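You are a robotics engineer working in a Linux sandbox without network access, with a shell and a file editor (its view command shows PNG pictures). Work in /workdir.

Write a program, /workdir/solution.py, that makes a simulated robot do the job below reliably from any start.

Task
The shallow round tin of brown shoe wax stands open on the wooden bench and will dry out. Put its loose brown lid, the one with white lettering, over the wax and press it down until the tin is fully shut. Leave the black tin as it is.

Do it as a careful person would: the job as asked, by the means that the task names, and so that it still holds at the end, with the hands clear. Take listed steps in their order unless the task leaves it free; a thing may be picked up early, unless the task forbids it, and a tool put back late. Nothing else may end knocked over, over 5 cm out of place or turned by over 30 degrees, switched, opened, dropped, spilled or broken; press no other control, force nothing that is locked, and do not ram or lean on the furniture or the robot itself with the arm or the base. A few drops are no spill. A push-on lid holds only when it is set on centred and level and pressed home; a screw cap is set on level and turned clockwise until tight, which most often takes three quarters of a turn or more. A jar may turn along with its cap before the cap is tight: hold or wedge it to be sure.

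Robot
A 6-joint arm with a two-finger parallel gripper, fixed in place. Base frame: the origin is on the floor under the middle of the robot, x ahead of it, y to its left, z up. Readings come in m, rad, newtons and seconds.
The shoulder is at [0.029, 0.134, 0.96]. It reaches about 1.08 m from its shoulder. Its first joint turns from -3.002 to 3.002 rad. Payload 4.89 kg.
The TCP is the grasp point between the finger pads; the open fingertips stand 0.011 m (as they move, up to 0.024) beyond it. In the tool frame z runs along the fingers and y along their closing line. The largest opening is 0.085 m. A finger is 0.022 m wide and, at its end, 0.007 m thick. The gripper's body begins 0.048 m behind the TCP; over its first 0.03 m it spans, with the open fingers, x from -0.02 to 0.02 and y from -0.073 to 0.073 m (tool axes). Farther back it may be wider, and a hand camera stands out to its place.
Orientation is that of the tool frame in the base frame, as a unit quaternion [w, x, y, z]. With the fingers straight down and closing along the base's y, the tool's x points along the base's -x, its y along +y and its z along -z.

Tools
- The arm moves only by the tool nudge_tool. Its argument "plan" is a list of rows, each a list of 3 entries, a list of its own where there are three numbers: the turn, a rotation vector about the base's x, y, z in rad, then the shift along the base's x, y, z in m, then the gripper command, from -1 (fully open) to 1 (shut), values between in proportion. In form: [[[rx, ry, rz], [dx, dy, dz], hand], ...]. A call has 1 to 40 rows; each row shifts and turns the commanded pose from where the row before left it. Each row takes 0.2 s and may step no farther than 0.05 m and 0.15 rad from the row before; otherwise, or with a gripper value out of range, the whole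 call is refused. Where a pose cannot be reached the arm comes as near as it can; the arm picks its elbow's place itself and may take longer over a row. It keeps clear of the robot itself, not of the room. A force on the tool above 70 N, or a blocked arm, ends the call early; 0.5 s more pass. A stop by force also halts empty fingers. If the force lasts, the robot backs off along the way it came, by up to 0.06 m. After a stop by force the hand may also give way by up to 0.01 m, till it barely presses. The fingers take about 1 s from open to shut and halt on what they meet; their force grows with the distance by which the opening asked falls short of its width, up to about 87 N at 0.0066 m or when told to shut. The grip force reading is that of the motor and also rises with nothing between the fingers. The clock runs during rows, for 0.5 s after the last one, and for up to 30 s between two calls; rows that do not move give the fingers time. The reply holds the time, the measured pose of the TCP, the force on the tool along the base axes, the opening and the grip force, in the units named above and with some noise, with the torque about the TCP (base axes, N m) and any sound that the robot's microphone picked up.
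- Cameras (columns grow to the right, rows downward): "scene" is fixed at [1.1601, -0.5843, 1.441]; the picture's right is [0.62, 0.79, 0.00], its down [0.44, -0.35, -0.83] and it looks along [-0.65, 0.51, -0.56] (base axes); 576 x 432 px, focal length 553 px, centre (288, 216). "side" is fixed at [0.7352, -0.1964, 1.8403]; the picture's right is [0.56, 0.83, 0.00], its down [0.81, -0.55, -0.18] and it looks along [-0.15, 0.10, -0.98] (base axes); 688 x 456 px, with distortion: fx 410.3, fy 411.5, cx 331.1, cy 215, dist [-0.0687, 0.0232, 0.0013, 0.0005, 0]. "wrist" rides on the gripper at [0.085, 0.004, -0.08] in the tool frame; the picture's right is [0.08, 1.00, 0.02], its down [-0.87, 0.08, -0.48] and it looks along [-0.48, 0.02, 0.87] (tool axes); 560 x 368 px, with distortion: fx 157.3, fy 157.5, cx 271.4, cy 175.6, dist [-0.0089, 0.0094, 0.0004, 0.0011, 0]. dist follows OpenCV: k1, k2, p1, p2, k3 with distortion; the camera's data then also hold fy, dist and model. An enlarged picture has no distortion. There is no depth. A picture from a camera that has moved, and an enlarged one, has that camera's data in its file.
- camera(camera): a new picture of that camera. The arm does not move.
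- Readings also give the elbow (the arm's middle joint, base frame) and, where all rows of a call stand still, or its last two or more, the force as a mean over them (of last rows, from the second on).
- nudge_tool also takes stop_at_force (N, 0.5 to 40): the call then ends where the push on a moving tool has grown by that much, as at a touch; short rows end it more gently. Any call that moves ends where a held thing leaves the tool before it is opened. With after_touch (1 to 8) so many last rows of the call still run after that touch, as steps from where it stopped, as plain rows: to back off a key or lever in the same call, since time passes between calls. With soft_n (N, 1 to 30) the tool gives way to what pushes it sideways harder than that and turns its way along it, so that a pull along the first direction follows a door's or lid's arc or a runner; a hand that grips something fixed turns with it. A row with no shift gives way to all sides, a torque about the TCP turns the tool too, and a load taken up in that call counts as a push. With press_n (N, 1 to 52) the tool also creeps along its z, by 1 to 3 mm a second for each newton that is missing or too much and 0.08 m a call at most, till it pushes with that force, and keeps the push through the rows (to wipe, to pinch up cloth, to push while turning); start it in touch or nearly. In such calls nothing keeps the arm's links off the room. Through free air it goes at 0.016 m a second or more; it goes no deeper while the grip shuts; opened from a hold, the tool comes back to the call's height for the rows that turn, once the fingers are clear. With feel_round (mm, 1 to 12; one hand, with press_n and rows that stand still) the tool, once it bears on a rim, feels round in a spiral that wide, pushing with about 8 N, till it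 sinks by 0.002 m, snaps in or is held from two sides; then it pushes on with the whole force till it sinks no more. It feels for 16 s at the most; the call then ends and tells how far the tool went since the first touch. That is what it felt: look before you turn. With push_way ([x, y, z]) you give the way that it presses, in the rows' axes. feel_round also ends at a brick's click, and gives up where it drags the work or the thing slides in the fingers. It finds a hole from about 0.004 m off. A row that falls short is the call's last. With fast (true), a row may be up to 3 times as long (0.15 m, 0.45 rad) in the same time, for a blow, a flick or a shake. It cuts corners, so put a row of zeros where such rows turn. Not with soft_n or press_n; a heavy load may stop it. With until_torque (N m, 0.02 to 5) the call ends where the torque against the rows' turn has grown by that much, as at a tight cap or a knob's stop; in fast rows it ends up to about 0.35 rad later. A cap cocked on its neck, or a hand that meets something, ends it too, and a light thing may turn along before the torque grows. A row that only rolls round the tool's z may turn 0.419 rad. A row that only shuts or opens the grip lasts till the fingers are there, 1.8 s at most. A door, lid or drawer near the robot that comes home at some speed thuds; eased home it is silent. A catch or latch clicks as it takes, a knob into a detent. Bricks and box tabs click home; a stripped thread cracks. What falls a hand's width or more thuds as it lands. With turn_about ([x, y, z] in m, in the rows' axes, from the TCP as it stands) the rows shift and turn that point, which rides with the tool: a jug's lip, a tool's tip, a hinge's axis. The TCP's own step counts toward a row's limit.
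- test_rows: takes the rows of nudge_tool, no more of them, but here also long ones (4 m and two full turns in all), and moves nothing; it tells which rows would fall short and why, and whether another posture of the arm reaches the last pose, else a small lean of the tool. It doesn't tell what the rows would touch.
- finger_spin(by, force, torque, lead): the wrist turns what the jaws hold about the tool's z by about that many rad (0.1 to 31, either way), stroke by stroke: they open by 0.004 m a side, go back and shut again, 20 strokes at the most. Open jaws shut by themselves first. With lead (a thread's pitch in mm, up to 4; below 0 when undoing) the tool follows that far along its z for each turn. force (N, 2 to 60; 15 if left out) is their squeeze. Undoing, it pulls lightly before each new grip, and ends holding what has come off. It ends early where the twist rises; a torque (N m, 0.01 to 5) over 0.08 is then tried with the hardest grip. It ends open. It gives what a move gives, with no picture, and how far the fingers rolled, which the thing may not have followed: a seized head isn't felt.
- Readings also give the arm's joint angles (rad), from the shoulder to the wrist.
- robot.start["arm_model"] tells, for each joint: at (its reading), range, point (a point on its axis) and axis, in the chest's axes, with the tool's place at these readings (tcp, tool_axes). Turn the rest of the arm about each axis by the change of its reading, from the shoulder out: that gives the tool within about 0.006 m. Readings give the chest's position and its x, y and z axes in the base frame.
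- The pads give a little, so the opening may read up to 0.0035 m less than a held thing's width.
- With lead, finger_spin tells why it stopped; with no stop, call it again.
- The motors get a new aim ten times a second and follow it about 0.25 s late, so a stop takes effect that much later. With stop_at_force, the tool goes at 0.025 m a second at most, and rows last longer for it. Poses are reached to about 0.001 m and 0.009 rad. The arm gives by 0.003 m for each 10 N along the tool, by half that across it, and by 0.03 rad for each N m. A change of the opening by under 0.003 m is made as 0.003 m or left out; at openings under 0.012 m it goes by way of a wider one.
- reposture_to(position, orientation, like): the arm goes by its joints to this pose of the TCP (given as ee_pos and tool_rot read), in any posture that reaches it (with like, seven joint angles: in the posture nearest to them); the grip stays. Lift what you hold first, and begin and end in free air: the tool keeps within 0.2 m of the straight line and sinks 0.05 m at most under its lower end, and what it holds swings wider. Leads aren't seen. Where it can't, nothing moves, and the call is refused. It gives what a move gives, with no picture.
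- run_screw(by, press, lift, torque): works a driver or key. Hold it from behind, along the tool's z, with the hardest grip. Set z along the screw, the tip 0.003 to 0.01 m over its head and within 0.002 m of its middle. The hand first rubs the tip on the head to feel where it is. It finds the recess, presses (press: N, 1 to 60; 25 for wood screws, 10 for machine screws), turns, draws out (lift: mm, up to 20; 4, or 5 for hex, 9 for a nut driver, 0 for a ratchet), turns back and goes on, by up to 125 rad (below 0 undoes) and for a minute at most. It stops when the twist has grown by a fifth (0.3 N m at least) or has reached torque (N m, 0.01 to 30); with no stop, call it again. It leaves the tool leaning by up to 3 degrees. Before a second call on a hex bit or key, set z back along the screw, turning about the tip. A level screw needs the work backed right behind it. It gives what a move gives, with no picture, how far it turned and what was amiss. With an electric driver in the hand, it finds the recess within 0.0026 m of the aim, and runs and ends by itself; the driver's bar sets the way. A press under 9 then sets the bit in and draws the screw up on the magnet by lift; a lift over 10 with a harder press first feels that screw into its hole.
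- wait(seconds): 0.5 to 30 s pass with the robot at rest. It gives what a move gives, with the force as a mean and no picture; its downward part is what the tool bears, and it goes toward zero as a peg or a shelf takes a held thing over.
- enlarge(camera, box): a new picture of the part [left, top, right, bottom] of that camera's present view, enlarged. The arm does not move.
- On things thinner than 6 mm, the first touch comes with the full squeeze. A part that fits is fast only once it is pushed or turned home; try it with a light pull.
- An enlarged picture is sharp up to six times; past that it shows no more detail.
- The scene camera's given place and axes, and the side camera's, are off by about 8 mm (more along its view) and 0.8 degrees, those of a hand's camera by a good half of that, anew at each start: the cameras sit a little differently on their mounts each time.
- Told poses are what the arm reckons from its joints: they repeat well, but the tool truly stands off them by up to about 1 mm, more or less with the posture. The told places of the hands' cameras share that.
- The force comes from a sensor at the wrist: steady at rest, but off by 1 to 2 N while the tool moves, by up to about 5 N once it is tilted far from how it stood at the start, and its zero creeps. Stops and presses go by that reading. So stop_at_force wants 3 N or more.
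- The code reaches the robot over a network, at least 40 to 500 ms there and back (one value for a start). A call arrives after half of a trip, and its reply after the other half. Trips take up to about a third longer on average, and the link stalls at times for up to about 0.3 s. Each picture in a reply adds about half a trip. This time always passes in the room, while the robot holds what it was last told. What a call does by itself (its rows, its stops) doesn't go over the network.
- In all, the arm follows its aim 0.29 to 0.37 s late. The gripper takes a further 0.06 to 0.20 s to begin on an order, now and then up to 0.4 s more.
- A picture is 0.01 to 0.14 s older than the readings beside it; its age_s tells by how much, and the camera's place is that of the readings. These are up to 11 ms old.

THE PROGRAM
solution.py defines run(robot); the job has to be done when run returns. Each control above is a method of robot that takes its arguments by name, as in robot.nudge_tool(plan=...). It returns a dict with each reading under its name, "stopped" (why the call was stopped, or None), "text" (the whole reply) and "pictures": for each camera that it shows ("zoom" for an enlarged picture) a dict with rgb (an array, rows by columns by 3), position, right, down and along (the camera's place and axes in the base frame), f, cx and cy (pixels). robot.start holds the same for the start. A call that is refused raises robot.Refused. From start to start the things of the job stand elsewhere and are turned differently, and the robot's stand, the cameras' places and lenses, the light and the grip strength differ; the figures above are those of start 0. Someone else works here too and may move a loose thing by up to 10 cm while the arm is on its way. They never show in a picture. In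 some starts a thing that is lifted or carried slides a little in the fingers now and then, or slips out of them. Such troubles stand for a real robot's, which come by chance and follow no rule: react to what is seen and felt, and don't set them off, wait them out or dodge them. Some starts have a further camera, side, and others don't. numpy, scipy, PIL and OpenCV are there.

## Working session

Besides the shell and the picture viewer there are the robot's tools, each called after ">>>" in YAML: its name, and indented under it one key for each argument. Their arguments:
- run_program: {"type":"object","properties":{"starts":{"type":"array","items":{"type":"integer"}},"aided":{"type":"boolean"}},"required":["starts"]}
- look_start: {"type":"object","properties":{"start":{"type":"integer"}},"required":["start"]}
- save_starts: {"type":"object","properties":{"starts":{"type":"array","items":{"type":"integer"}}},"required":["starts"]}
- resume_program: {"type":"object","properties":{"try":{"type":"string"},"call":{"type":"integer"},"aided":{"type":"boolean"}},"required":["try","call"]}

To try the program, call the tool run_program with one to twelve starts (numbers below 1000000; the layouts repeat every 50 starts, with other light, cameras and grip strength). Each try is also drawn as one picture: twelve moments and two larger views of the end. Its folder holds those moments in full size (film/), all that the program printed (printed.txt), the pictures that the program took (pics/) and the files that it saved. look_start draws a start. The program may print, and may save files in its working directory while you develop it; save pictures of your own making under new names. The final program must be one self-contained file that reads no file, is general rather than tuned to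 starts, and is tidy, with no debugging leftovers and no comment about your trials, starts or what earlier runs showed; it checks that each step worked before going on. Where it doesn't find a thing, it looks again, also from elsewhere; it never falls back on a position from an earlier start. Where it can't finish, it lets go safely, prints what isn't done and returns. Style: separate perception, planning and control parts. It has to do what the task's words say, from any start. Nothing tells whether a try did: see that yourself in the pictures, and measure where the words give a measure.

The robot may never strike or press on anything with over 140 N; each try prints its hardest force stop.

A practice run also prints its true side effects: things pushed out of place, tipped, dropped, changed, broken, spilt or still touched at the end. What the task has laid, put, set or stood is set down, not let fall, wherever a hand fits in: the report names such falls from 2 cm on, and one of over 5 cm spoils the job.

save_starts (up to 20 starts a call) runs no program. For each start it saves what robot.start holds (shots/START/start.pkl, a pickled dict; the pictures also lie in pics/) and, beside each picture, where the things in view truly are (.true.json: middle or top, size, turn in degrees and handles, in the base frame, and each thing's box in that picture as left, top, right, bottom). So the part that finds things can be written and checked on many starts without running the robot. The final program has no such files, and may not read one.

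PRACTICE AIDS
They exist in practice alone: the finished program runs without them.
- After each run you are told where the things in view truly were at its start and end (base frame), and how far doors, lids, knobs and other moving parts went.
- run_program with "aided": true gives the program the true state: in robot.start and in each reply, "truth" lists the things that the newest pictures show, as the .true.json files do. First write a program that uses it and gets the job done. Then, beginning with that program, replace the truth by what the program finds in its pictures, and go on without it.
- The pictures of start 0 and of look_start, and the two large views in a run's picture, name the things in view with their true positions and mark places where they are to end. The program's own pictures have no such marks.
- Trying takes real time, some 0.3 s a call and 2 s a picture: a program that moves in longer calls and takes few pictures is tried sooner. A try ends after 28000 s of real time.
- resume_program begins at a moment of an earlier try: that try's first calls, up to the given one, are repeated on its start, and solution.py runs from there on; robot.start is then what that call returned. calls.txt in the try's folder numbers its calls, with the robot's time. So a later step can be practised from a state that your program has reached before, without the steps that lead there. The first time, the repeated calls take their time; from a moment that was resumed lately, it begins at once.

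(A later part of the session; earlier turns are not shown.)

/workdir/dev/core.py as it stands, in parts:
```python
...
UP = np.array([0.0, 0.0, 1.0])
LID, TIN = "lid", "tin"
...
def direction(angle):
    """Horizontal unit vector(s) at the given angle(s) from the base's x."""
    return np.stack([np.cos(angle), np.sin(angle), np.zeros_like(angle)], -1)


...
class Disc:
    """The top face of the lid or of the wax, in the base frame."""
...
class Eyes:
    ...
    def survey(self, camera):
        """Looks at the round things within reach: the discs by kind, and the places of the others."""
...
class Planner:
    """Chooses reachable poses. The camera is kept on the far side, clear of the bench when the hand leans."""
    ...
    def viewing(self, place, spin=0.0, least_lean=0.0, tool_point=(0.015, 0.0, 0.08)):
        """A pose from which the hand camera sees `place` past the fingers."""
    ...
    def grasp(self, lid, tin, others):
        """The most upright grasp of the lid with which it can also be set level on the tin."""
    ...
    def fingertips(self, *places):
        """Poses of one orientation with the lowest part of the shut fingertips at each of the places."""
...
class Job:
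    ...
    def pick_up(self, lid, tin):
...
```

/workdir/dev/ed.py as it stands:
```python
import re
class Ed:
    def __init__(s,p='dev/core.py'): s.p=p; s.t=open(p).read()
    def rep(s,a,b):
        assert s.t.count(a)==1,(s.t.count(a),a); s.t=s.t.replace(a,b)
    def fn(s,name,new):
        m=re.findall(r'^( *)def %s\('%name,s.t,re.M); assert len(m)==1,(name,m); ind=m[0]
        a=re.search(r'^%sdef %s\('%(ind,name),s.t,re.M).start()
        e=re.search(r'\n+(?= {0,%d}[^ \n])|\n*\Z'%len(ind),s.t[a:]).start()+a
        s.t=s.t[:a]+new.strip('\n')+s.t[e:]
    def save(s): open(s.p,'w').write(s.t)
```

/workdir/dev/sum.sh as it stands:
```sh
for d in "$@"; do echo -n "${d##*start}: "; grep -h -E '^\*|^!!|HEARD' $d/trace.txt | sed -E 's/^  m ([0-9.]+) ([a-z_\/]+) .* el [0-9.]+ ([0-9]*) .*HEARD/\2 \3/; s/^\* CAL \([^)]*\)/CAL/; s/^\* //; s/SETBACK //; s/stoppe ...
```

>>> run_program:
  starts: [2,22,23,3,4,5,15,19,28,1,25]
  aided: true

```text
start 2: the program ran to its end; ended at 77 s after 49 calls; force stops 0; side effects: none; picture: runs/012_start2/film.png
truly, at the start (base frame, m): shoe wax tin middle [0.898, -0.099, 0.894], turned 171.0 degrees
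truly, at the end (base frame, m): shoe wax tin middle [0.898, -0.1, 0.894], turned 171.0 degrees; wax tin lid middle [0.898, -0.1, 0.906], turned -84.0 degrees; wax tin lid middle [0.826, 0.125, 0.906], turned -88.0 degrees; shoe wax tin middle [0.826, 0.125, 0.894], turned -88.0 degrees; tea towel middle [1.089, 0.034, 0.887], its own corners [[0.958, 0.22, 0.892], [0.972, -0.134, 0.89], [1.202, -0.143, 0.89], [1.189, 0.212, 0.887]], 100% lying open; checked napkin middle [1.132, -0.331, 0.886], its own corners [[0.991, -0.212, 0.886], [1.013, -0.471, 0.887], [1.272, -0.449, 0.886], [1.25, -0.19, 0.886]], 100% lying open; powder scoop middle [0.969, 0.316, 0.898], turned -115.0 degrees
The brown tin is shut.

start 22: the program ran to its end; ended at 90 s after 65 calls; force stops 0; side effects: none; picture: runs/012_start22/film.png
truly, at the start (base frame, m): shoe wax tin middle [0.751, 0.439, 0.888], turned 44.0 degrees; wax tin lid middle [0.446, 0.614, 0.9], turned -46.0 degrees; shoe wax tin middle [0.446, 0.614, 0.888], turned -46.0 degrees; wax tin lid middle [0.654, 0.336, 0.884], turned -45.0 degrees
truly, at the end (base frame, m): shoe wax tin middle [0.752, 0.439, 0.888], turned 44.0 degrees; wax tin lid middle [0.752, 0.439, 0.9], turned -42.0 degrees; flannel middle [0.918, 0.485, 0.883], its own corners [[0.775, 0.5, 0.883], [0.898, 0.346, 0.883], [1.054, 0.469, 0.884], [0.93, 0.623, 0.883]], 100% lying open; checked napkin middle [0.716, 0.752, 0.88], its own corners [[0.532, 0.745, 0.88], [0.724, 0.569, 0.881], [0.9, 0.76, 0.88], [0.709, 0.936, 0.88]], 100% lying open; wax tin lid middle [0.446, 0.614, 0.9], turned -46.0 degrees; shoe wax tin middle [0.446, 0.614, 0.888], turned -46.0 degrees; sponge middle [1.081, 0.55, 0.896];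 scrubbing brush middle [1.052, 0.237, 0.9], turned -58.0 degrees; soap cube middle [1.142, 0.292, 0.913], turned 35.0 degrees
The brown tin is shut.

start 23: the program ran to its end; ended at 80 s after 51 calls; force stops 0; side effects: none; picture: runs/012_start23/film.png
truly, at the start (base frame, m): shoe wax tin middle [0.902, -0.55, 0.888], turned -154.0 degrees; wax tin lid middle [0.823, -0.236, 0.9], turned -91.0 degrees; shoe wax tin middle [0.823, -0.236, 0.888], turned -91.0 degrees
truly, at the end (base frame, m): shoe wax tin middle [0.902, -0.55, 0.888], turned -154.0 degrees; wax tin lid middle [0.902, -0.55, 0.9], turned -76.0 degrees; flannel middle [1.062, -0.73, 0.883], its own corners [[0.972, -0.618, 0.883], [0.95, -0.813, 0.883], [1.147, -0.837, 0.884], [1.169, -0.642, 0.883]], 100% lying open; checked napkin middle [1.11, -0.398, 0.88], its own corners [[0.976, -0.273, 0.88], [0.985, -0.533, 0.88], [1.245, -0.523, 0.88], [1.235, -0.264, 0.88]], 100% lying open; wax tin lid middle [0.823, -0.236, 0.9], turned -91.0 degrees; shoe wax tin middle [0.823, -0.236, 0.888], turned -91.0 degrees; dosing cup middle [1.255, -0.667, 0.911], turned -46.0 degrees
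The brown tin is shut.

start 3: the program ran to its end; ended at 115 s after 124 calls; force stops 0; side effects: none; picture: runs/012_start3/film.png
truly, at the start (base frame, m): shoe wax tin middle [0.822, -0.039, 0.879], turned 153.0 degrees
truly, at the end (base frame, m): shoe wax tin middle [0.822, -0.039, 0.879], turned 153.0 degrees; wax tin lid middle [0.822, -0.039, 0.891], turned -73.0 degrees; wax tin lid middle [0.838, 0.151, 0.891], turned -87.0 degrees; shoe wax tin middle [0.838, 0.151, 0.879], turned -87.0 degrees; tea towel middle [1.102, 0.091, 0.872], its own corners [[0.967, 0.274, 0.877], [0.989, -0.079, 0.875], [1.218, -0.084, 0.874], [1.198, 0.27, 0.872]], 100% lying open; checked napkin middle [1.152, -0.273, 0.871], its own corners [[1.009, -0.158, 0.871], [1.036, -0.416, 0.871], [1.295, -0.389, 0.871], [1.267, -0.13, 0.871]], 100% lying open
The brown tin is shut.

start 4: the program ran to its end; ended at 138 s after 123 calls; force stops 0; side effects: none; picture: runs/012_start4/film.png
truly, at the start (base frame, m): shoe wax tin middle [0.95, -0.342, 0.896], turned -147.0 degrees
truly, at the end (base frame, m): shoe wax tin middle [0.95, -0.342, 0.896], turned -147.0 degrees; wax tin lid middle [0.95, -0.342, 0.908], turned -64.0 degrees; wax tin lid middle [0.871, -0.224, 0.908], turned -86.0 degrees; shoe wax tin middle [0.871, -0.224, 0.896], turned -86.0 degrees; checked napkin middle [1.165, -0.281, 0.888], its own corners [[1.021, -0.167, 0.888], [1.052, -0.425, 0.889], [1.31, -0.394, 0.888], [1.279, -0.136, 0.888]], 100% lying open; flannel middle [1.145, -0.615, 0.891], its own corners [[1.046, -0.511, 0.891], [1.039, -0.708, 0.891], [1.238, -0.715, 0.892], [1.244, -0.518, 0.891]], 100% lying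 open; dosing cup middle [1.292, -0.504, 0.919], turned -132.0 degrees
The brown tin is shut.

start 5: the program ran to its end; ended at 73 s after 55 calls; force stops 0; side effects: none; picture: runs/012_start5/film.png
truly, at the start (base frame, m): shoe wax tin middle [0.839, -0.271, 0.886], turned 9.0 degrees
truly, at the end (base frame, m): shoe wax tin middle [0.839, -0.271, 0.886], turned 9.0 degrees; wax tin lid middle [0.839, -0.271, 0.898], turned -98.0 degrees; wax tin lid middle [0.839, -0.132, 0.898], turned -86.0 degrees; shoe wax tin middle [0.839, -0.132, 0.886], turned -86.0 degrees; checked napkin middle [1.138, -0.259, 0.878], its own corners [[0.993, -0.145, 0.878], [1.024, -0.403, 0.878], [1.282, -0.373, 0.878], [1.252, -0.114, 0.878]], 100% lying open; flannel middle [1.117, -0.593, 0.881], its own corners [[1.018, -0.489, 0.881], [1.011, -0.686, 0.881], [1.21, -0.693, 0.882], [1.216, -0.497, 0.88]], 100% lying open
The brown tin is shut.

start 15: the program ran to its end; ended at 84 s after 64 calls; force stops 0; side effects: none; picture: runs/012_start15/film.png
truly, at the start (base frame, m): shoe wax tin middle [1.0, -0.187, 0.893], turned 69.0 degrees
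truly, at the end (base frame, m): shoe wax tin middle [0.922, -0.182, 0.893], turned 69.0 degrees; wax tin lid middle [0.922, -0.182, 0.905], turned -99.0 degrees; wax tin lid middle [0.957, -0.01, 0.905], turned -84.0 degrees; shoe wax tin middle [0.957, -0.01, 0.893], turned -84.0 degrees; checked napkin middle [1.231, -0.251, 0.885], its own corners [[1.081, -0.144, 0.885], [1.124, -0.401, 0.885], [1.38, -0.358, 0.885], [1.338, -0.102, 0.885]], 100% lying open; tea towel middle [1.16, 0.11, 0.886], its own corners [[1.014, 0.284, 0.891], [1.057, -0.067, 0.889], [1.286, -0.058, 0.889], [1.245, 0.294, 0.886]], 100% lying open
The brown tin is shut.

start 19: the program ran to its end; ended at 79 s after 58 calls; force stops 0; side effects: none; picture: runs/012_start19/film.png
truly, at the start (base frame, m): shoe wax tin middle [0.759, -0.214, 0.887], turned -56.0 degrees; wax tin lid middle [0.774, -0.431, 0.883], turned -104.0 degrees; wax tin lid middle [0.835, -0.105, 0.899], turned -90.0 degrees; shoe wax tin middle [0.835, -0.105, 0.887], turned -90.0 degrees
truly, at the end (base frame, m): shoe wax tin middle [0.759, -0.214, 0.887], turned -56.0 degrees; wax tin lid middle [0.759, -0.214, 0.899], turned -106.0 degrees; wax tin lid middle [0.835, -0.105, 0.899], turned -90.0 degrees; shoe wax tin middle [0.835, -0.105, 0.887], turned -90.0 degrees; checked napkin middle [1.125, -0.326, 0.879], its own corners [[0.988, -0.202, 0.879], [1.002, -0.462, 0.88], [1.262, -0.449, 0.879], [1.248, -0.189, 0.879]], 100% lying open; tea towel middle [1.095, 0.041, 0.88], its own corners [[0.97, 0.231, 0.885], [0.972, -0.123, 0.883], [1.202, -0.14, 0.883], [1.2, 0.215, 0.88]], 100% lying open
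The brown tin is shut.

start 28: the program ran to its end; ended at 77 s after 54 calls; force stops 0; side effects: none; picture: runs/012_start28/film.png
truly, at the start (base frame, m): shoe wax tin middle [0.85, -0.56, 0.879], turned -38.0 degrees; wax tin lid middle [0.712, -0.589, 0.875], turned -102.0 degrees; wax tin lid middle [0.8, -0.27, 0.891], turned -95.0 degrees; shoe wax tin middle [0.8, -0.27, 0.879], turned -95.0 degrees
truly, at the end (base frame, m): shoe wax tin middle [0.851, -0.56, 0.879], turned -38.0 degrees; wax tin lid middle [0.851, -0.56, 0.891], turned -159.0 degrees; flannel middle [1.004, -0.765, 0.874], its own corners [[0.922, -0.647, 0.874], [0.886, -0.84, 0.874], [1.08, -0.878, 0.875], [1.117, -0.685, 0.874]], 100% lying open; checked napkin middle [1.076, -0.438, 0.871], its own corners [[0.951, -0.303, 0.871], [0.941, -0.563, 0.871], [1.201, -0.572, 0.871], [1.211, -0.313, 0.871]], 100% lying open; wax tin lid middle [0.8, -0.27, 0.891], turned -95.0 degrees; shoe wax tin middle [0.8, -0.27, 0.879], turned -95.0 degrees; dosing cup middle [1.165, -0.686, 0.902], turned -147.0 degrees; sponge middle [1.16, -0.847, 0.887]
The brown tin is shut.

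start 1: the program ran to its end; ended at 80 s after 66 calls; force stops 0; side effects: none; picture: runs/012_start1/film.png
truly, at the start (base frame, m): shoe wax tin middle [0.79, -0.389, 0.887], turned -44.0 degrees
truly, at the end (base frame, m): shoe wax tin middle [0.79, -0.389, 0.887], turned -45.0 degrees; wax tin lid middle [0.79, -0.389, 0.899], turned -74.0 degrees; wax tin lid middle [0.854, -0.264, 0.899], turned -92.0 degrees; shoe wax tin middle [0.854, -0.264, 0.887], turned -92.0 degrees; checked napkin middle [1.142, -0.35, 0.879], its own corners [[1.009, -0.223, 0.879], [1.015, -0.483, 0.879], [1.275, -0.477, 0.879], [1.269, -0.217, 0.879]], 100% lying open; flannel middle [1.089, -0.681, 0.882], its own corners [[1.001, -0.568, 0.882], [0.976, -0.763, 0.882], [1.172, -0.79, 0.883], [1.197, -0.594, 0.882]], 100% lying open
The brown tin is shut.

start 25: the program ran to its end; ended at 70 s after 61 calls; force stops 0; side effects: none; picture: runs/012_start25/film.png
truly, at the start (base frame, m): shoe wax tin middle [0.966, -0.376, 0.889], turned -174.0 degrees; wax tin lid middle [0.783, -0.43, 0.885], turned -83.0 degrees
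truly, at the end (base frame, m): shoe wax tin middle [0.967, -0.376, 0.889], turned -174.0 degrees; wax tin lid middle [0.967, -0.376, 0.901], turned -74.0 degrees; checked napkin middle [1.164, -0.362, 0.881], its own corners [[1.034, -0.231, 0.881], [1.033, -0.491, 0.881], [1.293, -0.492, 0.881], [1.294, -0.232, 0.881]], 100% lying open; wax tin lid middle [0.86, -0.074, 0.901], turned -93.0 degrees; shoe wax tin middle [0.86, -0.074, 0.889], turned -93.0 degrees; flannel middle [1.103, -0.691, 0.884], its own corners [[1.017, -0.576, 0.884], [0.987, -0.77, 0.884], [1.183, -0.802, 0.885], [1.213, -0.607, 0.884]], 100% lying open; tea towel middle [1.155, 0.006, 0.882], its own corners [[1.04, 0.202, 0.887], [1.023, -0.151, 0.885], [1.251, -0.181, 0.885], [1.27, 0.173, 0.882]], 100% lying open
The brown tin is shut.
```

```bash
cd /workdir && bash dev/sum.sh runs/012*
```

```text
1: MODE deaf (0.79, -0.39);CAL r 34.93 misfit 0.15;GRASP lean 15.0;(muted) snap;
15: MODE spin1 (1.0, -0.19);CAL r 34.91 misfit 0.12;GRASP lean 15.0 spin 0.28;press_home 25 snap;
19: MODE spin2 (0.76, -0.21);CAL r 34.84 misfit 0.08;GRASP lean 0.0 spin 1.40;press_home 40 snap;
2: MODE blind (0.9, -0.1);CAL r 34.88 misfit 0.09;GRASP lean 0.0;press_home 25 snap;
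22: MODE blind (0.75, 0.44);CAL r 34.83 misfit 0.16;GRASP lean 0.0;press_home 25 snap;
23: MODE blind (0.9, -0.55);CAL r 34.98 misfit 0.11;GRASP lean 30.0;press_home 25 snap;
25: MODE deaf (0.97, -0.38);CAL r 34.85 misfit 0.14;GRASP lean 25.0;(muted) snap;
28: MODE spin2 (0.85, -0.56);CAL r 34.88 misfit 0.15;GRASP lean 20.0 spin 1.40;press_home 25 snap;
3: MODE stale (0.82, -0.04);CAL r 34.93 misfit 0.09;GRASP lean 0.0;!! carry_to_tin the tin is not where it was;GRASP lean 0.0;press_home 25 snap;
4: MODE stale (0.95, -0.34);CAL r 34.95 misfit 0.13;GRASP lean 22.5;!! carry_to_tin the tin is not where it was;GRASP lean 22.5;press_home 25 snap;
5: MODE spin1 (0.84, -0.27);CAL r 34.96 misfit 0.14;GRASP lean 0.0 spin 0.56;press_home 40 snap;
```

```bash
cd /workdir && sed -n 1,42p runs/012_start15/trace.txt | cut -c1-150
```

```text
* MODE spin1 (1.0, -0.19)
 see 2 calibrate/search/vantages scene (962.0 14.0 900.0) -> None
 see 3 calibrate/search/vantages scene (1008.0 -170.0 900.0) -> ('tin', '(1010.6 -171.7 902.3)', 0.0, 'tool', '(-514.5 -295.3 238.7)')
 see 4 calibrate/search/vantages scene (938.0 -362.0 900.0) -> ('lid', '(934.5 -360.6 894.1)', 0.0, 'tool', '(-438.4 -484.2 246.7)')
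  m 6.7 calibrate/search (909.3 -350.3 1027.6) F [-0.7, 0.6, 0.2] o 0.0853 0.0 el 0.421   
 see 7 calibrate/search wrist (913.3 -380.3 900.0) -> ('lid', '(919.8 -379.1 887.6)', 0.0, 'tool', '(32.1 -11.1 139.2)')
 see 8 calibrate/search wrist (955.3 -14.3 900.0) -> None
  m 9.2 calibrate (906.0 -370.8 996.7) F [-0.3, 0.2, 0.1] o 0.0853 0.1 el 0.333   
  m 13.5 calibrate (876.7 -410.9 983.3) F [0.0, 0.1, -0.5] o 0.0853 0.2 el 0.377   
  m 18.0 calibrate (896.3 -438.3 1021.7) F [-0.4, 0.6, -0.3] o 0.0853 0.0 el 0.38   
  m 20.3 calibrate (857.9 -347.8 958.3) F [0.2, -0.4, 0.1] o 0.0853 0.1 el 0.44   
  m 23.0 calibrate (869.7 -378.8 942.0) F [-1.0, 0.6, 0.4] o 0.0853 0.1 el 1.199   
* CAL (-0.2 6.9 -0.8 -7.6 4.2 2.5) r 34.91 misfit 0.12
  m 24.7 look/locate (869.8 -378.8 952.5) F [-0.8, 0.8, 0.0] o 0.0853 0.1 el 1.19   
  m 26.5 look/locate (895.6 -379.7 968.4) F [-0.2, -0.4, 0.0] o 0.0853 0.0 el 0.511   
 see 21 look/locate wrist (924.7 -374.7 893.6) -> ('lid', '(924.7 -374.6 893.3)', 0.0, 'tool', '(15.2 -0.5 79.3)')
 see 23 look wrist (925.6 -371.7 901.6) -> ('lid', '(924.7 -374.6 893.2)', 0.0, 'tool', '(15.2 -0.6 79.4)')
  m 30.1 look/locate (979.9 -183.0 977.1) F [0.0, -0.3, 0.3] o 0.0853 0.0 el 0.37   
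 see 25 look/locate wrist (1010.6 -171.7 902.3) -> None
  m 32.0 look/locate/search (964.6 -180.2 1023.8) F [-0.1, 0.0, -0.2] o 0.0853 0.0 el 0.508   
 see 28 look/locate/search wrist (926.6 -364.2 901.6) -> ('lid', '(924.7 -374.9 893.1)', 0.0, 'tool', '(-196.0 76.4 111.1)')
 see 29 look/locate/search wrist (956.6 -4.2 901.6) -> None
 see 30 look/locate/search wrist (924.6 -182.2 901.6) -> ('tin', '(922.2 -182.8 899.7)', 0.0, 'tool', '(-55.6 -54.8 105.4)')
  m 35.4 look/locate (908.1 -193.1 978.8) F [0.6, -0.3, 0.1] o 0.0853 0.1 el 0.489   
 see 32 look/locate wrist (922.2 -182.8 899.7) -> ('tin', '(922.5 -182.6 900.3)', 0.0, 'tool', '(15.5 0.6 79.0)')
  m 38.1 look/locate (895.5 -379.5 968.3) F [0.1, 0.0, 0.6] o 0.0853 0.0 el 0.515   
 see 34 look/locate wrist (924.7 -374.9 893.1) -> ('lid', '(924.8 -374.7 893.3)', 0.0, 'tool', '(14.8 0.3 79.3)')
* GRASP lean 15.0 spin 0.28
  m 40.9 pick_up (926.6 -374.6 933.6) F [-0.4, -0.1, 0.4] o 0.0853 0.0 el 0.361   
 see 36 pick_up wrist (924.8 -374.7 893.3) -> ('lid', '(924.9 -374.6 893.3)', 0.0, 'tool', '(-12.0 -0.2 38.5)')
  m 42.8 pick_up (925.8 -374.1 913.0) F [-0.3, -0.2, 0.6] o 0.0853 0.1 el 0.431   
  m 45.1 pick_up/grasp_by_touch (926.4 -375.1 898.4) F [0.3, 0.1, 1.5] o 0.0853 0.3 el 0.45  stopped in row 8: the force on the tool changed by as muc
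  m 46.3 pick_up/grasp_by_touch (926.1 -375.3 902.3) F [-0.6, 0.1, 0.1] o 0.0853 0.0 el 0.447   
  m 48.8 pick_up (926.1 -375.0 903.3) F [-0.9, 0.0, 3.3] o 0.0769 88.5 el 0.447   
  m 50.6 pick_up (926.4 -373.9 930.4) F [-0.1, -0.3, -0.6] o 0.0769 88.8 el 0.4   
 see 42 pick_up/held_lid wrist (925.2 -373.5 920.4) -> ('lid', '(925.4 -374.2 920.0)', 0.0, 'tool', '(-3.7 0.2 9.8)')
  m 52.7 carry_to_tin (924.4 -287.5 930.3) F [-0.1, -0.5, 0.1] o 0.0769 88.4 el 0.686   
 see 44 carry_to_tin wrist (922.5 -182.6 901.6) -> ('tin', '(922.4 -181.8 900.8)', 0.0, 'tool', '(3.7 -105.1 31.6)')
 see 45 carry_to_tin/held_lid wrist (923.3 -287.8 919.9) -> ('lid', '(923.4 -287.0 920.2)', 0.0, 'tool', '(-3.5 -0.6 9.6)')
  m 55.5 set_on (923.5 -182.0 934.1) F [-0.2, -0.1, 0.4] o 0.0769 88.7 el 0.887   
 see 47 set_on/held_lid wrist (922.6 -181.5 924.0) -> ('lid', '(922.6 -181.8 923.1)', 0.0, 'tool', '(-3.7 -0.3 10.4)')
  m 57.4 set_on (924.2 -182.1 923.2) F [-0.2, -0.2, 0.7] o 0.0769 89.2 el 0.895   
```

View /workdir/runs/012_start15/film.png

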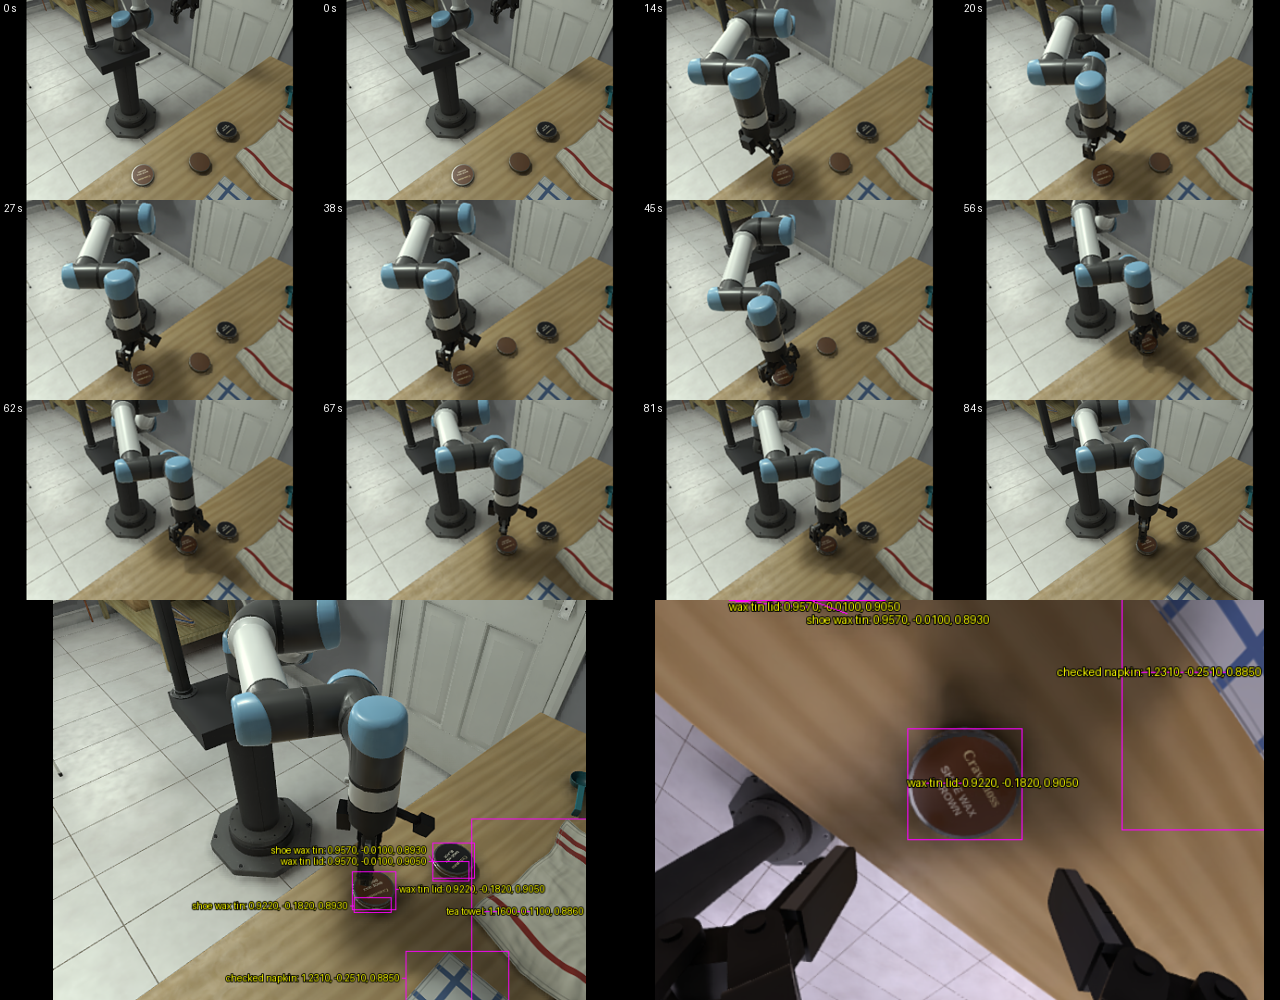

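```bash
cd /workdir && cat > /tmp/e1.py <<'E'
import sys; sys.path.insert(0,'dev')
from ed import Ed
e=Ed()
e.rep('''                any(TIN in self.eyes.survey(camera)[0] for camera in ["wrist", *self.eyes.fixed])
''','''                self.eyes.look_round_for(TIN)
''')
e.rep('''    def calibrate(self, outlines):''','''    def look_round_for(self, kind):
        """Tries one camera after another until the thing is seen, without moving the arm."""
        for camera in ("wrist", *self.fixed):
            if kind in self.survey(camera)[0]:
                return

    def calibrate(self, outlines):''')
e.rep('''    def calibrate(self):
''','''    def calibrate(self):
        """Views the lid from several sides to learn how the hand camera truly sits."""
''')
e.rep('''    def pick_up(self, lid, tin):
''','''    def pick_up(self, lid, tin):
        """Takes the lid by its rim and lifts it just clear of the tins."""
''')
e.save()
E
python3 /tmp/e1.py; cp dev/core.py solution.py; python3 -m pyflakes solution.py 2>&1 | head; python3 -c "import ast;ast.parse(open('solution.py').read())"; wc solution.py; awk 'length>120' solution.py | wc -l; grep -n -i -E 'truth|open\(|pickle|debug|trial|print' solution.py
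```

```text
python3.13: No module named pyflakes
  879  4626 39764 solution.py
0
879:    print(f"Not done: the brown tin is not shut, as {problem}." if problem else "The brown tin is shut.")
```

>>> run_program:
  starts: [30,31,32,33,34,35,36,37,38,39]

```text
start 30: the program ran to its end; ended at 60 s after 54 calls; force stops 0; side effects: none; picture: runs/013_start30/film.png
truly, at the start (base frame, m): shoe wax tin middle [0.854, -0.006, 0.888], turned 59.0 degrees
truly, at the end (base frame, m): shoe wax tin middle [0.854, -0.006, 0.888], turned 59.0 degrees; wax tin lid middle [0.854, -0.006, 0.901], turned -90.0 degrees; wax tin lid middle [0.833, 0.215, 0.901], turned -83.0 degrees; shoe wax tin middle [0.833, 0.215, 0.888], turned -83.0 degrees; tea towel middle [1.102, 0.155, 0.882], its own corners [[0.955, 0.329, 0.886], [0.999, -0.022, 0.884], [1.228, -0.012, 0.884], [1.186, 0.34, 0.881]], 100% lying open; checked napkin middle [1.174, -0.205, 0.881], its own corners [[1.024, -0.099, 0.881], [1.068, -0.355, 0.881], [1.324, -0.312, 0.881], [1.28, -0.055, 0.881]], 100% lying open
The brown tin is shut.

start 31: the program ran to its end; ended at 73 s after 57 calls; force stops 0; side effects: none; picture: runs/013_start31/film.png
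truly, at the start (base frame, m): shoe wax tin middle [0.941, -0.114, 0.884], turned -94.0 degrees
truly, at the end (base frame, m): shoe wax tin middle [0.942, -0.113, 0.884], turned -94.0 degrees; wax tin lid middle [0.942, -0.113, 0.896], turned -84.0 degrees; wax tin lid middle [0.892, 0.106, 0.896], turned -86.0 degrees; shoe wax tin middle [0.892, 0.106, 0.884], turned -86.0 degrees; checked napkin middle [1.205, -0.245, 0.876], its own corners [[1.061, -0.131, 0.876], [1.091, -0.389, 0.876], [1.35, -0.358, 0.876], [1.319, -0.1, 0.876]], 100% lying open; tea towel middle [1.151, 0.119, 0.877], its own corners [[1.014, 0.3, 0.882], [1.04, -0.053, 0.88], [1.27, -0.054, 0.88], [1.245, 0.299, 0.877]], 100% lying open; clothes peg middle [1.324, 0.035, 0.887], turned -85.0 degrees
truly, parts that move: clothes peg jaw turns from 0 (shut) to 19 (open) degrees: -0 at the start, -0 to -0 on the way, -0 at the end; clothes peg jaw turns from 0 (shut) to 19 (open) degrees: -0 at the start, -0 to -0 on the way, -0 at the end; clothes peg jaw turns from 0 (shut) to 19 (open) degrees: -0 at the start, -0 to -0 on the way, -0 at the end
The brown tin is shut.

start 32: the program ran to its end; ended at 68 s after 53 calls; force stops 0; side effects: none; picture: runs/013_start32/film.png
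truly, at the start (base frame, m): shoe wax tin middle [0.786, -0.144, 0.894], turned -37.0 degrees
truly, at the end (base frame, m): shoe wax tin middle [0.786, -0.144, 0.894], turned -37.0 degrees; wax tin lid middle [0.786, -0.144, 0.907], turned -57.0 degrees; wax tin lid middle [0.857, 0.013, 0.907], turned -87.0 degrees; shoe wax tin middle [0.857, 0.013, 0.894], turned -87.0 degrees; tea towel middle [1.116, 0.059, 0.888], its own corners [[0.982, 0.243, 0.892], [1.001, -0.11, 0.89], [1.231, -0.116, 0.89], [1.213, 0.238, 0.887]], 100% lying open; checked napkin middle [1.163, -0.305, 0.887], its own corners [[1.021, -0.189, 0.887], [1.047, -0.448, 0.887], [1.305, -0.422, 0.887], [1.279, -0.163, 0.887]], 100% lying open
The brown tin is shut.

start 33: the program ran to its end; ended at 77 s after 57 calls; force stops 0; side effects: none; picture: runs/013_start33/film.png
truly, at the start (base frame, m): shoe wax tin middle [1.037, -0.32, 0.885], turned 108.0 degrees
truly, at the end (base frame, m): shoe wax tin middle [1.037, -0.32, 0.885], turned 108.0 degrees; wax tin lid middle [1.037, -0.32, 0.897], turned -71.0 degrees; wax tin lid middle [0.92, -0.129, 0.897], turned -86.0 degrees; shoe wax tin middle [0.92, -0.129, 0.885], turned -86.0 degrees; checked napkin middle [1.221, -0.279, 0.877], its own corners [[1.076, -0.165, 0.877], [1.107, -0.423, 0.877], [1.365, -0.393, 0.877], [1.335, -0.135, 0.877]], 100% lying open; flannel middle [1.199, -0.614, 0.88], its own corners [[1.1, -0.509, 0.88], [1.094, -0.706, 0.88], [1.292, -0.714, 0.881], [1.299, -0.517, 0.88]], 100% lying open; dosing cup middle [1.353, -0.563, 0.908], turned -61.0 degrees; tea towel middle [1.167, 0.085, 0.878], its own corners [[1.03, 0.266, 0.883], [1.056, -0.087, 0.881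], [1.285, -0.089, 0.881], [1.261, 0.265, 0.878]], 100% lying open
The brown tin is shut.

start 34: the program ran to its end; ended at 71 s after 57 calls; force stops 0; side effects: none; picture: runs/013_start34/film.png
truly, at the start (base frame, m): shoe wax tin middle [0.919, -0.147, 0.882], turned 158.0 degrees
truly, at the end (base frame, m): shoe wax tin middle [0.919, -0.146, 0.882], turned 158.0 degrees; wax tin lid middle [0.919, -0.146, 0.894], turned -64.0 degrees; wax tin lid middle [0.91, -0.018, 0.894], turned -92.0 degrees; shoe wax tin middle [0.91, -0.018, 0.882], turned -92.0 degrees; tea towel middle [1.17, -0.015, 0.875], its own corners [[1.05, 0.178, 0.88], [1.043, -0.176, 0.878], [1.272, -0.199, 0.878], [1.28, 0.155, 0.875]], 100% lying open; checked napkin middle [1.19, -0.383, 0.874], its own corners [[1.057, -0.256, 0.874], [1.063, -0.516, 0.874], [1.323, -0.509, 0.874], [1.317, -0.249, 0.874]], 100% lying open
The brown tin is shut.

start 35: the program ran to its end; ended at 82 s after 61 calls; force stops 0; side effects: none; picture: runs/013_start35/film.png
truly, at the start (base frame, m): shoe wax tin middle [0.82, -0.291, 0.882], turned -2.0 degrees
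truly, at the end (base frame, m): shoe wax tin middle [0.82, -0.291, 0.882], turned -2.0 degrees; wax tin lid middle [0.82, -0.291, 0.894], turned -81.0 degrees; wax tin lid middle [0.958, -0.058, 0.894], turned -92.0 degrees; shoe wax tin middle [0.958, -0.058, 0.882], turned -92.0 degrees; checked napkin middle [1.169, -0.336, 0.874], its own corners [[1.037, -0.208, 0.874], [1.04, -0.468, 0.874], [1.3, -0.465, 0.874], [1.297, -0.205, 0.874]], 100% lying open
The brown tin is shut.

start 36: the program ran to its end; ended at 66 s after 55 calls; force stops 0; side effects: none; picture: runs/013_start36/film.png
truly, at the start (base frame, m): shoe wax tin middle [0.781, -0.495, 0.891], turned 26.0 degrees
truly, at the end (base frame, m): shoe wax tin middle [0.813, -0.419, 0.891], turned 26.0 degrees; wax tin lid middle [0.813, -0.419, 0.903], turned -93.0 degrees; wax tin lid middle [0.869, -0.306, 0.903], turned -95.0 degrees; shoe wax tin middle [0.869, -0.306, 0.891], turned -95.0 degrees; checked napkin middle [1.146, -0.461, 0.883], its own corners [[1.021, -0.327, 0.883], [1.012, -0.586, 0.883], [1.272, -0.595, 0.883], [1.281, -0.335, 0.883]], 100% lying open
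The brown tin is shut.

start 37: the program ran to its end; ended at 67 s after 54 calls; force stops 0; side effects: none; picture: runs/013_start37/film.png
truly, at the start (base frame, m): shoe wax tin middle [0.915, -0.272, 0.889], turned 150.0 degrees; wax tin lid middle [0.867, -0.121, 0.901], turned -97.0 degrees; shoe wax tin middle [0.867, -0.121, 0.889], turned -97.0 degrees
truly, at the end (base frame, m): shoe wax tin middle [0.915, -0.271, 0.889], turned 150.0 degrees; wax tin lid middle [0.915, -0.271, 0.901], turned -96.0 degrees; wax tin lid middle [0.867, -0.121, 0.901], turned -97.0 degrees; shoe wax tin middle [0.867, -0.121, 0.889], turned -97.0 degrees; tea towel middle [1.131, -0.099, 0.882], its own corners [[1.029, 0.104, 0.887], [0.991, -0.248, 0.885], [1.216, -0.291, 0.885], [1.256, 0.062, 0.882]], 100% lying open; checked napkin middle [1.119, -0.466, 0.882], its own corners [[0.997, -0.328, 0.882], [0.981, -0.588, 0.882], [1.24, -0.604, 0.882], [1.257, -0.345, 0.882]], 100% lying open
The brown tin is shut.

start 38: the program ran to its end; ended at 63 s after 59 calls; force stops 0; side effects: none; picture: runs/013_start38/film.png
truly, at the start (base frame, m): shoe wax tin middle [0.923, -0.016, 0.897], turned 37.0 degrees; wax tin lid middle [0.895, 0.105, 0.909], turned -90.0 degrees; shoe wax tin middle [0.895, 0.105, 0.897], turned -90.0 degrees
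truly, at the end (base frame, m): shoe wax tin middle [0.923, -0.016, 0.897], turned 37.0 degrees; wax tin lid middle [0.923, -0.016, 0.909], turned -63.0 degrees; wax tin lid middle [0.895, 0.105, 0.909], turned -90.0 degrees; shoe wax tin middle [0.895, 0.105, 0.897], turned -90.0 degrees; tea towel middle [1.155, 0.051, 0.89], its own corners [[1.03, 0.241, 0.895], [1.031, -0.112, 0.893], [1.26, -0.13, 0.893], [1.261, 0.224, 0.89]], 100% lying open; powder scoop middle [1.025, 0.315, 0.901], turned -66.0 degrees; checked napkin middle [1.182, -0.316, 0.89], its own corners [[1.047, -0.192, 0.89], [1.059, -0.452, 0.89], [1.318, -0.439, 0.89], [1.306, -0.18, 0.89]], 100% lying open; clothes peg middle [1.32, -0.045, 0.9], turned -89.0 degrees; clothes peg middle [1.321, 0.034, 0.9], turned -89.0 degrees; washing powder tub middle [1.166, 0.329, 0.939], turned -90.0 degrees; clothes peg middle [1.336, -0.045, 0.9], turned 91.0 degrees; clothes peg jaw middle [1.336, 0.032, 0.9], turned to -0.0 degrees (shut 0.0, open 19.0); clothes peg jaw middle [1.322, 0.116, 0.9], turned to -0.0 degrees (shut 0.0, open 19.0); clothes peg jaw middle [1.345, -0.042, 0.9], turned to -0.0 degrees (shut 0.0, open 19.0)
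truly, parts that move: clothes peg jaw turns from 0 (shut) to 19 (open) degrees: -0 at the start, -0 to -0 on the way, -0 at the end; clothes peg jaw turns from 0 (shut) to 19 (open) degrees: -0 at the start, -0 to -0 on the way, -0 at the end; clothes peg jaw turns from 0 (shut) to 19 (open) degrees: -0 at the start, -0 to -0 on the way, -0 at the end; clothes peg jaw turns from 0 (shut) to 19 (open) degrees: -0 at the start, -0 to -0 on the way, -0 at the end
The brown tin is shut.

start 39: the program ran to its end; ended at 62 s after 59 calls; force stops 0; side effects: none; picture: runs/013_start39/film.png
truly, at the start (base frame, m): shoe wax tin middle [0.882, -0.242, 0.885], turned 96.0 degrees; wax tin lid middle [0.811, -0.387, 0.881], turned -107.0 degrees; wax tin lid middle [0.879, -0.03, 0.897], turned -92.0 degrees; shoe wax tin middle [0.879, -0.03, 0.885], turned -92.0 degrees
truly, at the end (base frame, m): shoe wax tin middle [0.882, -0.241, 0.885], turned 96.0 degrees; wax tin lid middle [0.882, -0.241, 0.897], turned -96.0 degrees; wax tin lid middle [0.879, -0.03, 0.897], turned -92.0 degrees; shoe wax tin middle [0.879, -0.03, 0.885], turned -92.0 degrees; checked napkin middle [1.159, -0.367, 0.877], its own corners [[1.026, -0.24, 0.877], [1.032, -0.5, 0.878], [1.292, -0.494, 0.877], [1.286, -0.234, 0.877]], 100% lying open; tea towel middle [1.14, 0.0, 0.878], its own corners [[1.02, 0.193, 0.883], [1.013, -0.16, 0.881], [1.241, -0.184, 0.881], [1.25, 0.171, 0.878]], 100% lying open
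The brown tin is shut.
```

```bash
cd /workdir && head -c 1500 runs/013_start36/calls.txt; echo; for d in runs/013*; do echo -n "$d: "; echo "press $(grep -c press_n $d/calls.txt) snap $(grep -ci snap $d/calls.txt) left $(grep -ci 'left the tool' $d/calls.txt)"; done; grep -i -c 'left the tool' runs/010_start20/calls.txt; ls runs/013_start36/pics runs/013_start36/film | tr '\n' ' '
```

```text
1 0.1 s camera
2 1.0 s enlarge
3 1.4 s enlarge
4 1.8 s enlarge
5 5.2 s nudge_tool
6 5.3 s camera
7 5.7 s enlarge
8 6.1 s enlarge
9 7.5 s nudge_tool
10 7.6 s enlarge
11 11.8 s nudge_tool
12 12.0 s enlarge
13 16.0 s nudge_tool
14 16.1 s enlarge
15 18.2 s nudge_tool
16 18.3 s enlarge
17 20.5 s nudge_tool
18 20.7 s enlarge
19 22.7 s nudge_tool
20 22.9 s enlarge
21 23.3 s camera
22 23.6 s enlarge
23 24.0 s enlarge
24 24.4 s enlarge
25 26.1 s nudge_tool
26 26.2 s enlarge
27 27.7 s nudge_tool
28 29.9 s nudge_tool
29 31.1 s nudge_tool
30 33.0 s nudge_tool
31 34.6 s nudge_tool
32 34.7 s enlarge
33 36.8 s nudge_tool
34 36.9 s enlarge
35 37.3 s enlarge
36 39.3 s nudge_tool
37 39.5 s enlarge
38 41.1 s nudge_tool
39 42.4 s nudge_tool
40 42.6 s enlarge
41 44.4 s nudge_tool
42 45.5 s nudge_tool
43 47.3 s nudge_tool
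44 47.4 s enlarge
45 50.1 s nudge_tool
46 51.6 s nudge_tool
47 53.5 s nudge_tool
48 56.0 s nudge_tool
49 58.6 s nudge_tool
50 59.7 s nudge_tool
51 60.9 s nudge_tool
52 62.0 s nudge_tool
53 64.4 s nudge_tool
54 65.7 s nudge_tool
55 65.9 s enlarge

runs/013_start30: press 0 snap 0 left 0
runs/013_start31: press 0 snap 0 left 0
runs/013_start32: press 0 snap 0 left 0
runs/013_start33: press 0 snap 0 left 0
runs/013_start34: press 0 snap 0 left 0
runs/013_start35: press 0 snap 0 left 0
runs/013_start36: press 0 snap 0 left 0
runs/013_start37: press 0 snap 0 left 0
runs/013_start38: press 0 snap 0 left 0
runs/013_start39: press 0 snap 0 left 0
0
runs/013_start36/film: 00_0s.png 01_0s.png 02_5s.png 03_18s.png 04_23s.png 05_30s.png 06_37s.png 07_42s.png 08_47s.png 09_59s.png 10_64s.png 11_66s.png  runs/013_start36/pics: 000_scene.json 000_scene.png 000_side.json 000_side.png 000_wrist.json 000_wrist.png 001_scene.json 001_scene.png 002_zoom.json 002_zoom.png 003_zoom.json 003_zoom.png 004_zoom.json 004_zoom.png 007_wrist.json 007_wrist.png 008_zoom.json 008_zoom.png 009_zoom.json 009_zoom.png 011_zoom.json 011_zoom.png 014_zoom.json 014_zoom.png 016_zoom.json 016_zoom.png 019_zoom.json 019_zoom.png 021_zoom.json 021_zoom.png 023_zoom.json 023_zoom.png 024_wrist.json 024_wrist.png 026_zoom.json 026_zoom.png 027_zoom.json 027_zoom.png 028_zoom.json 028_zoom.png 030_zoom.json 030_zoom.png 037_zoom.json 037_zoom.png 040_zoom.json 040_zoom.png 041_zoom.json 041_zoom.png 043_zoom.json 043_zoom.png 047_zoom.json 047_zoom.png 051_zoom.json 051_zoom.png 066_zoom.json 066_zoom.png 
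```

View /workdir/runs/013_start36/film.png

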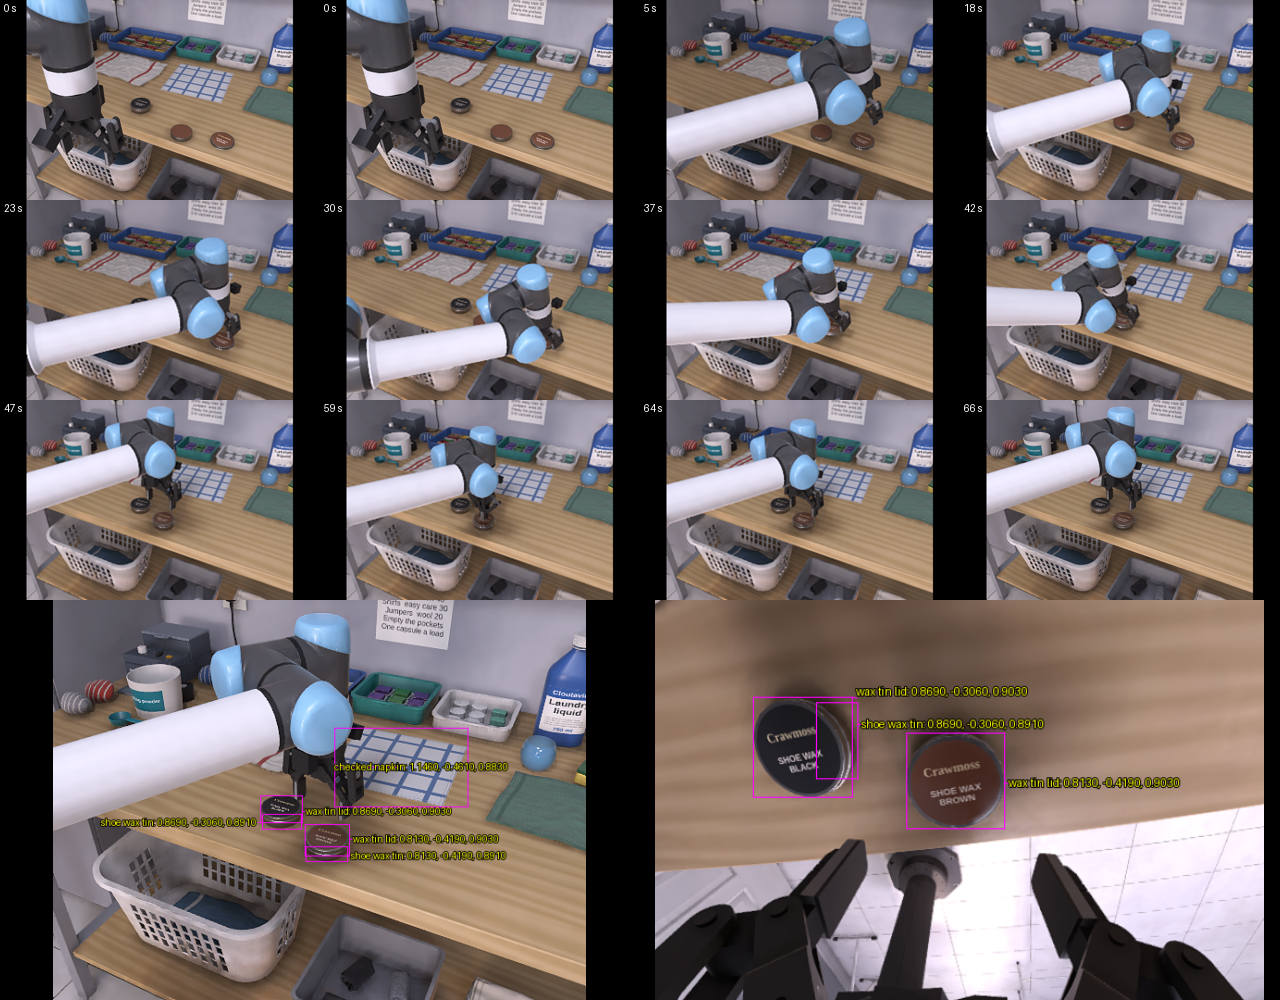

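```bash
cd /workdir && cat > /tmp/r.py <<'E'
import sys,pickle; sys.path.insert(0,'dev')
from core import *
P=Planner(pickle.load(open('shots/0/start.pkl','rb'))); print(P.base)
for r in np.arange(1.03,1.19,0.02):
    tin=Disc(TIN,r*direction(-0.3)+0.893*UP,UP); lid=Disc(LID,0.95*direction(-0.5)+0.885*UP,UP); o=[]
    for f in (lambda:P.grasp(lid,tin,[]),lambda:P.viewing(tin.centre),lambda:P.fingertips(tin.centre+0.016*UP)[0]):
        try:o.append(round(float(np.degrees(np.linalg.norm(f().lean))),1))
        except Setback:o.append(None)
    print(round(r,2),o)
E
python3 /tmp/r.py
```

```text
[5.990e-02 1.000e-04 9.599e-01]
1.03 [22.5, 15.0, 22.5]
1.05 [27.5, 20.0, 27.5]
1.07 [32.5, 22.5, 32.5]
1.09 [37.5, 25.0, 37.5]
1.11 [45.0, 30.0, 45.0]
1.13 [50.0, 35.0, 47.5]
1.15 [None, 40.0, None]
1.17 [None, 45.0, None]
```

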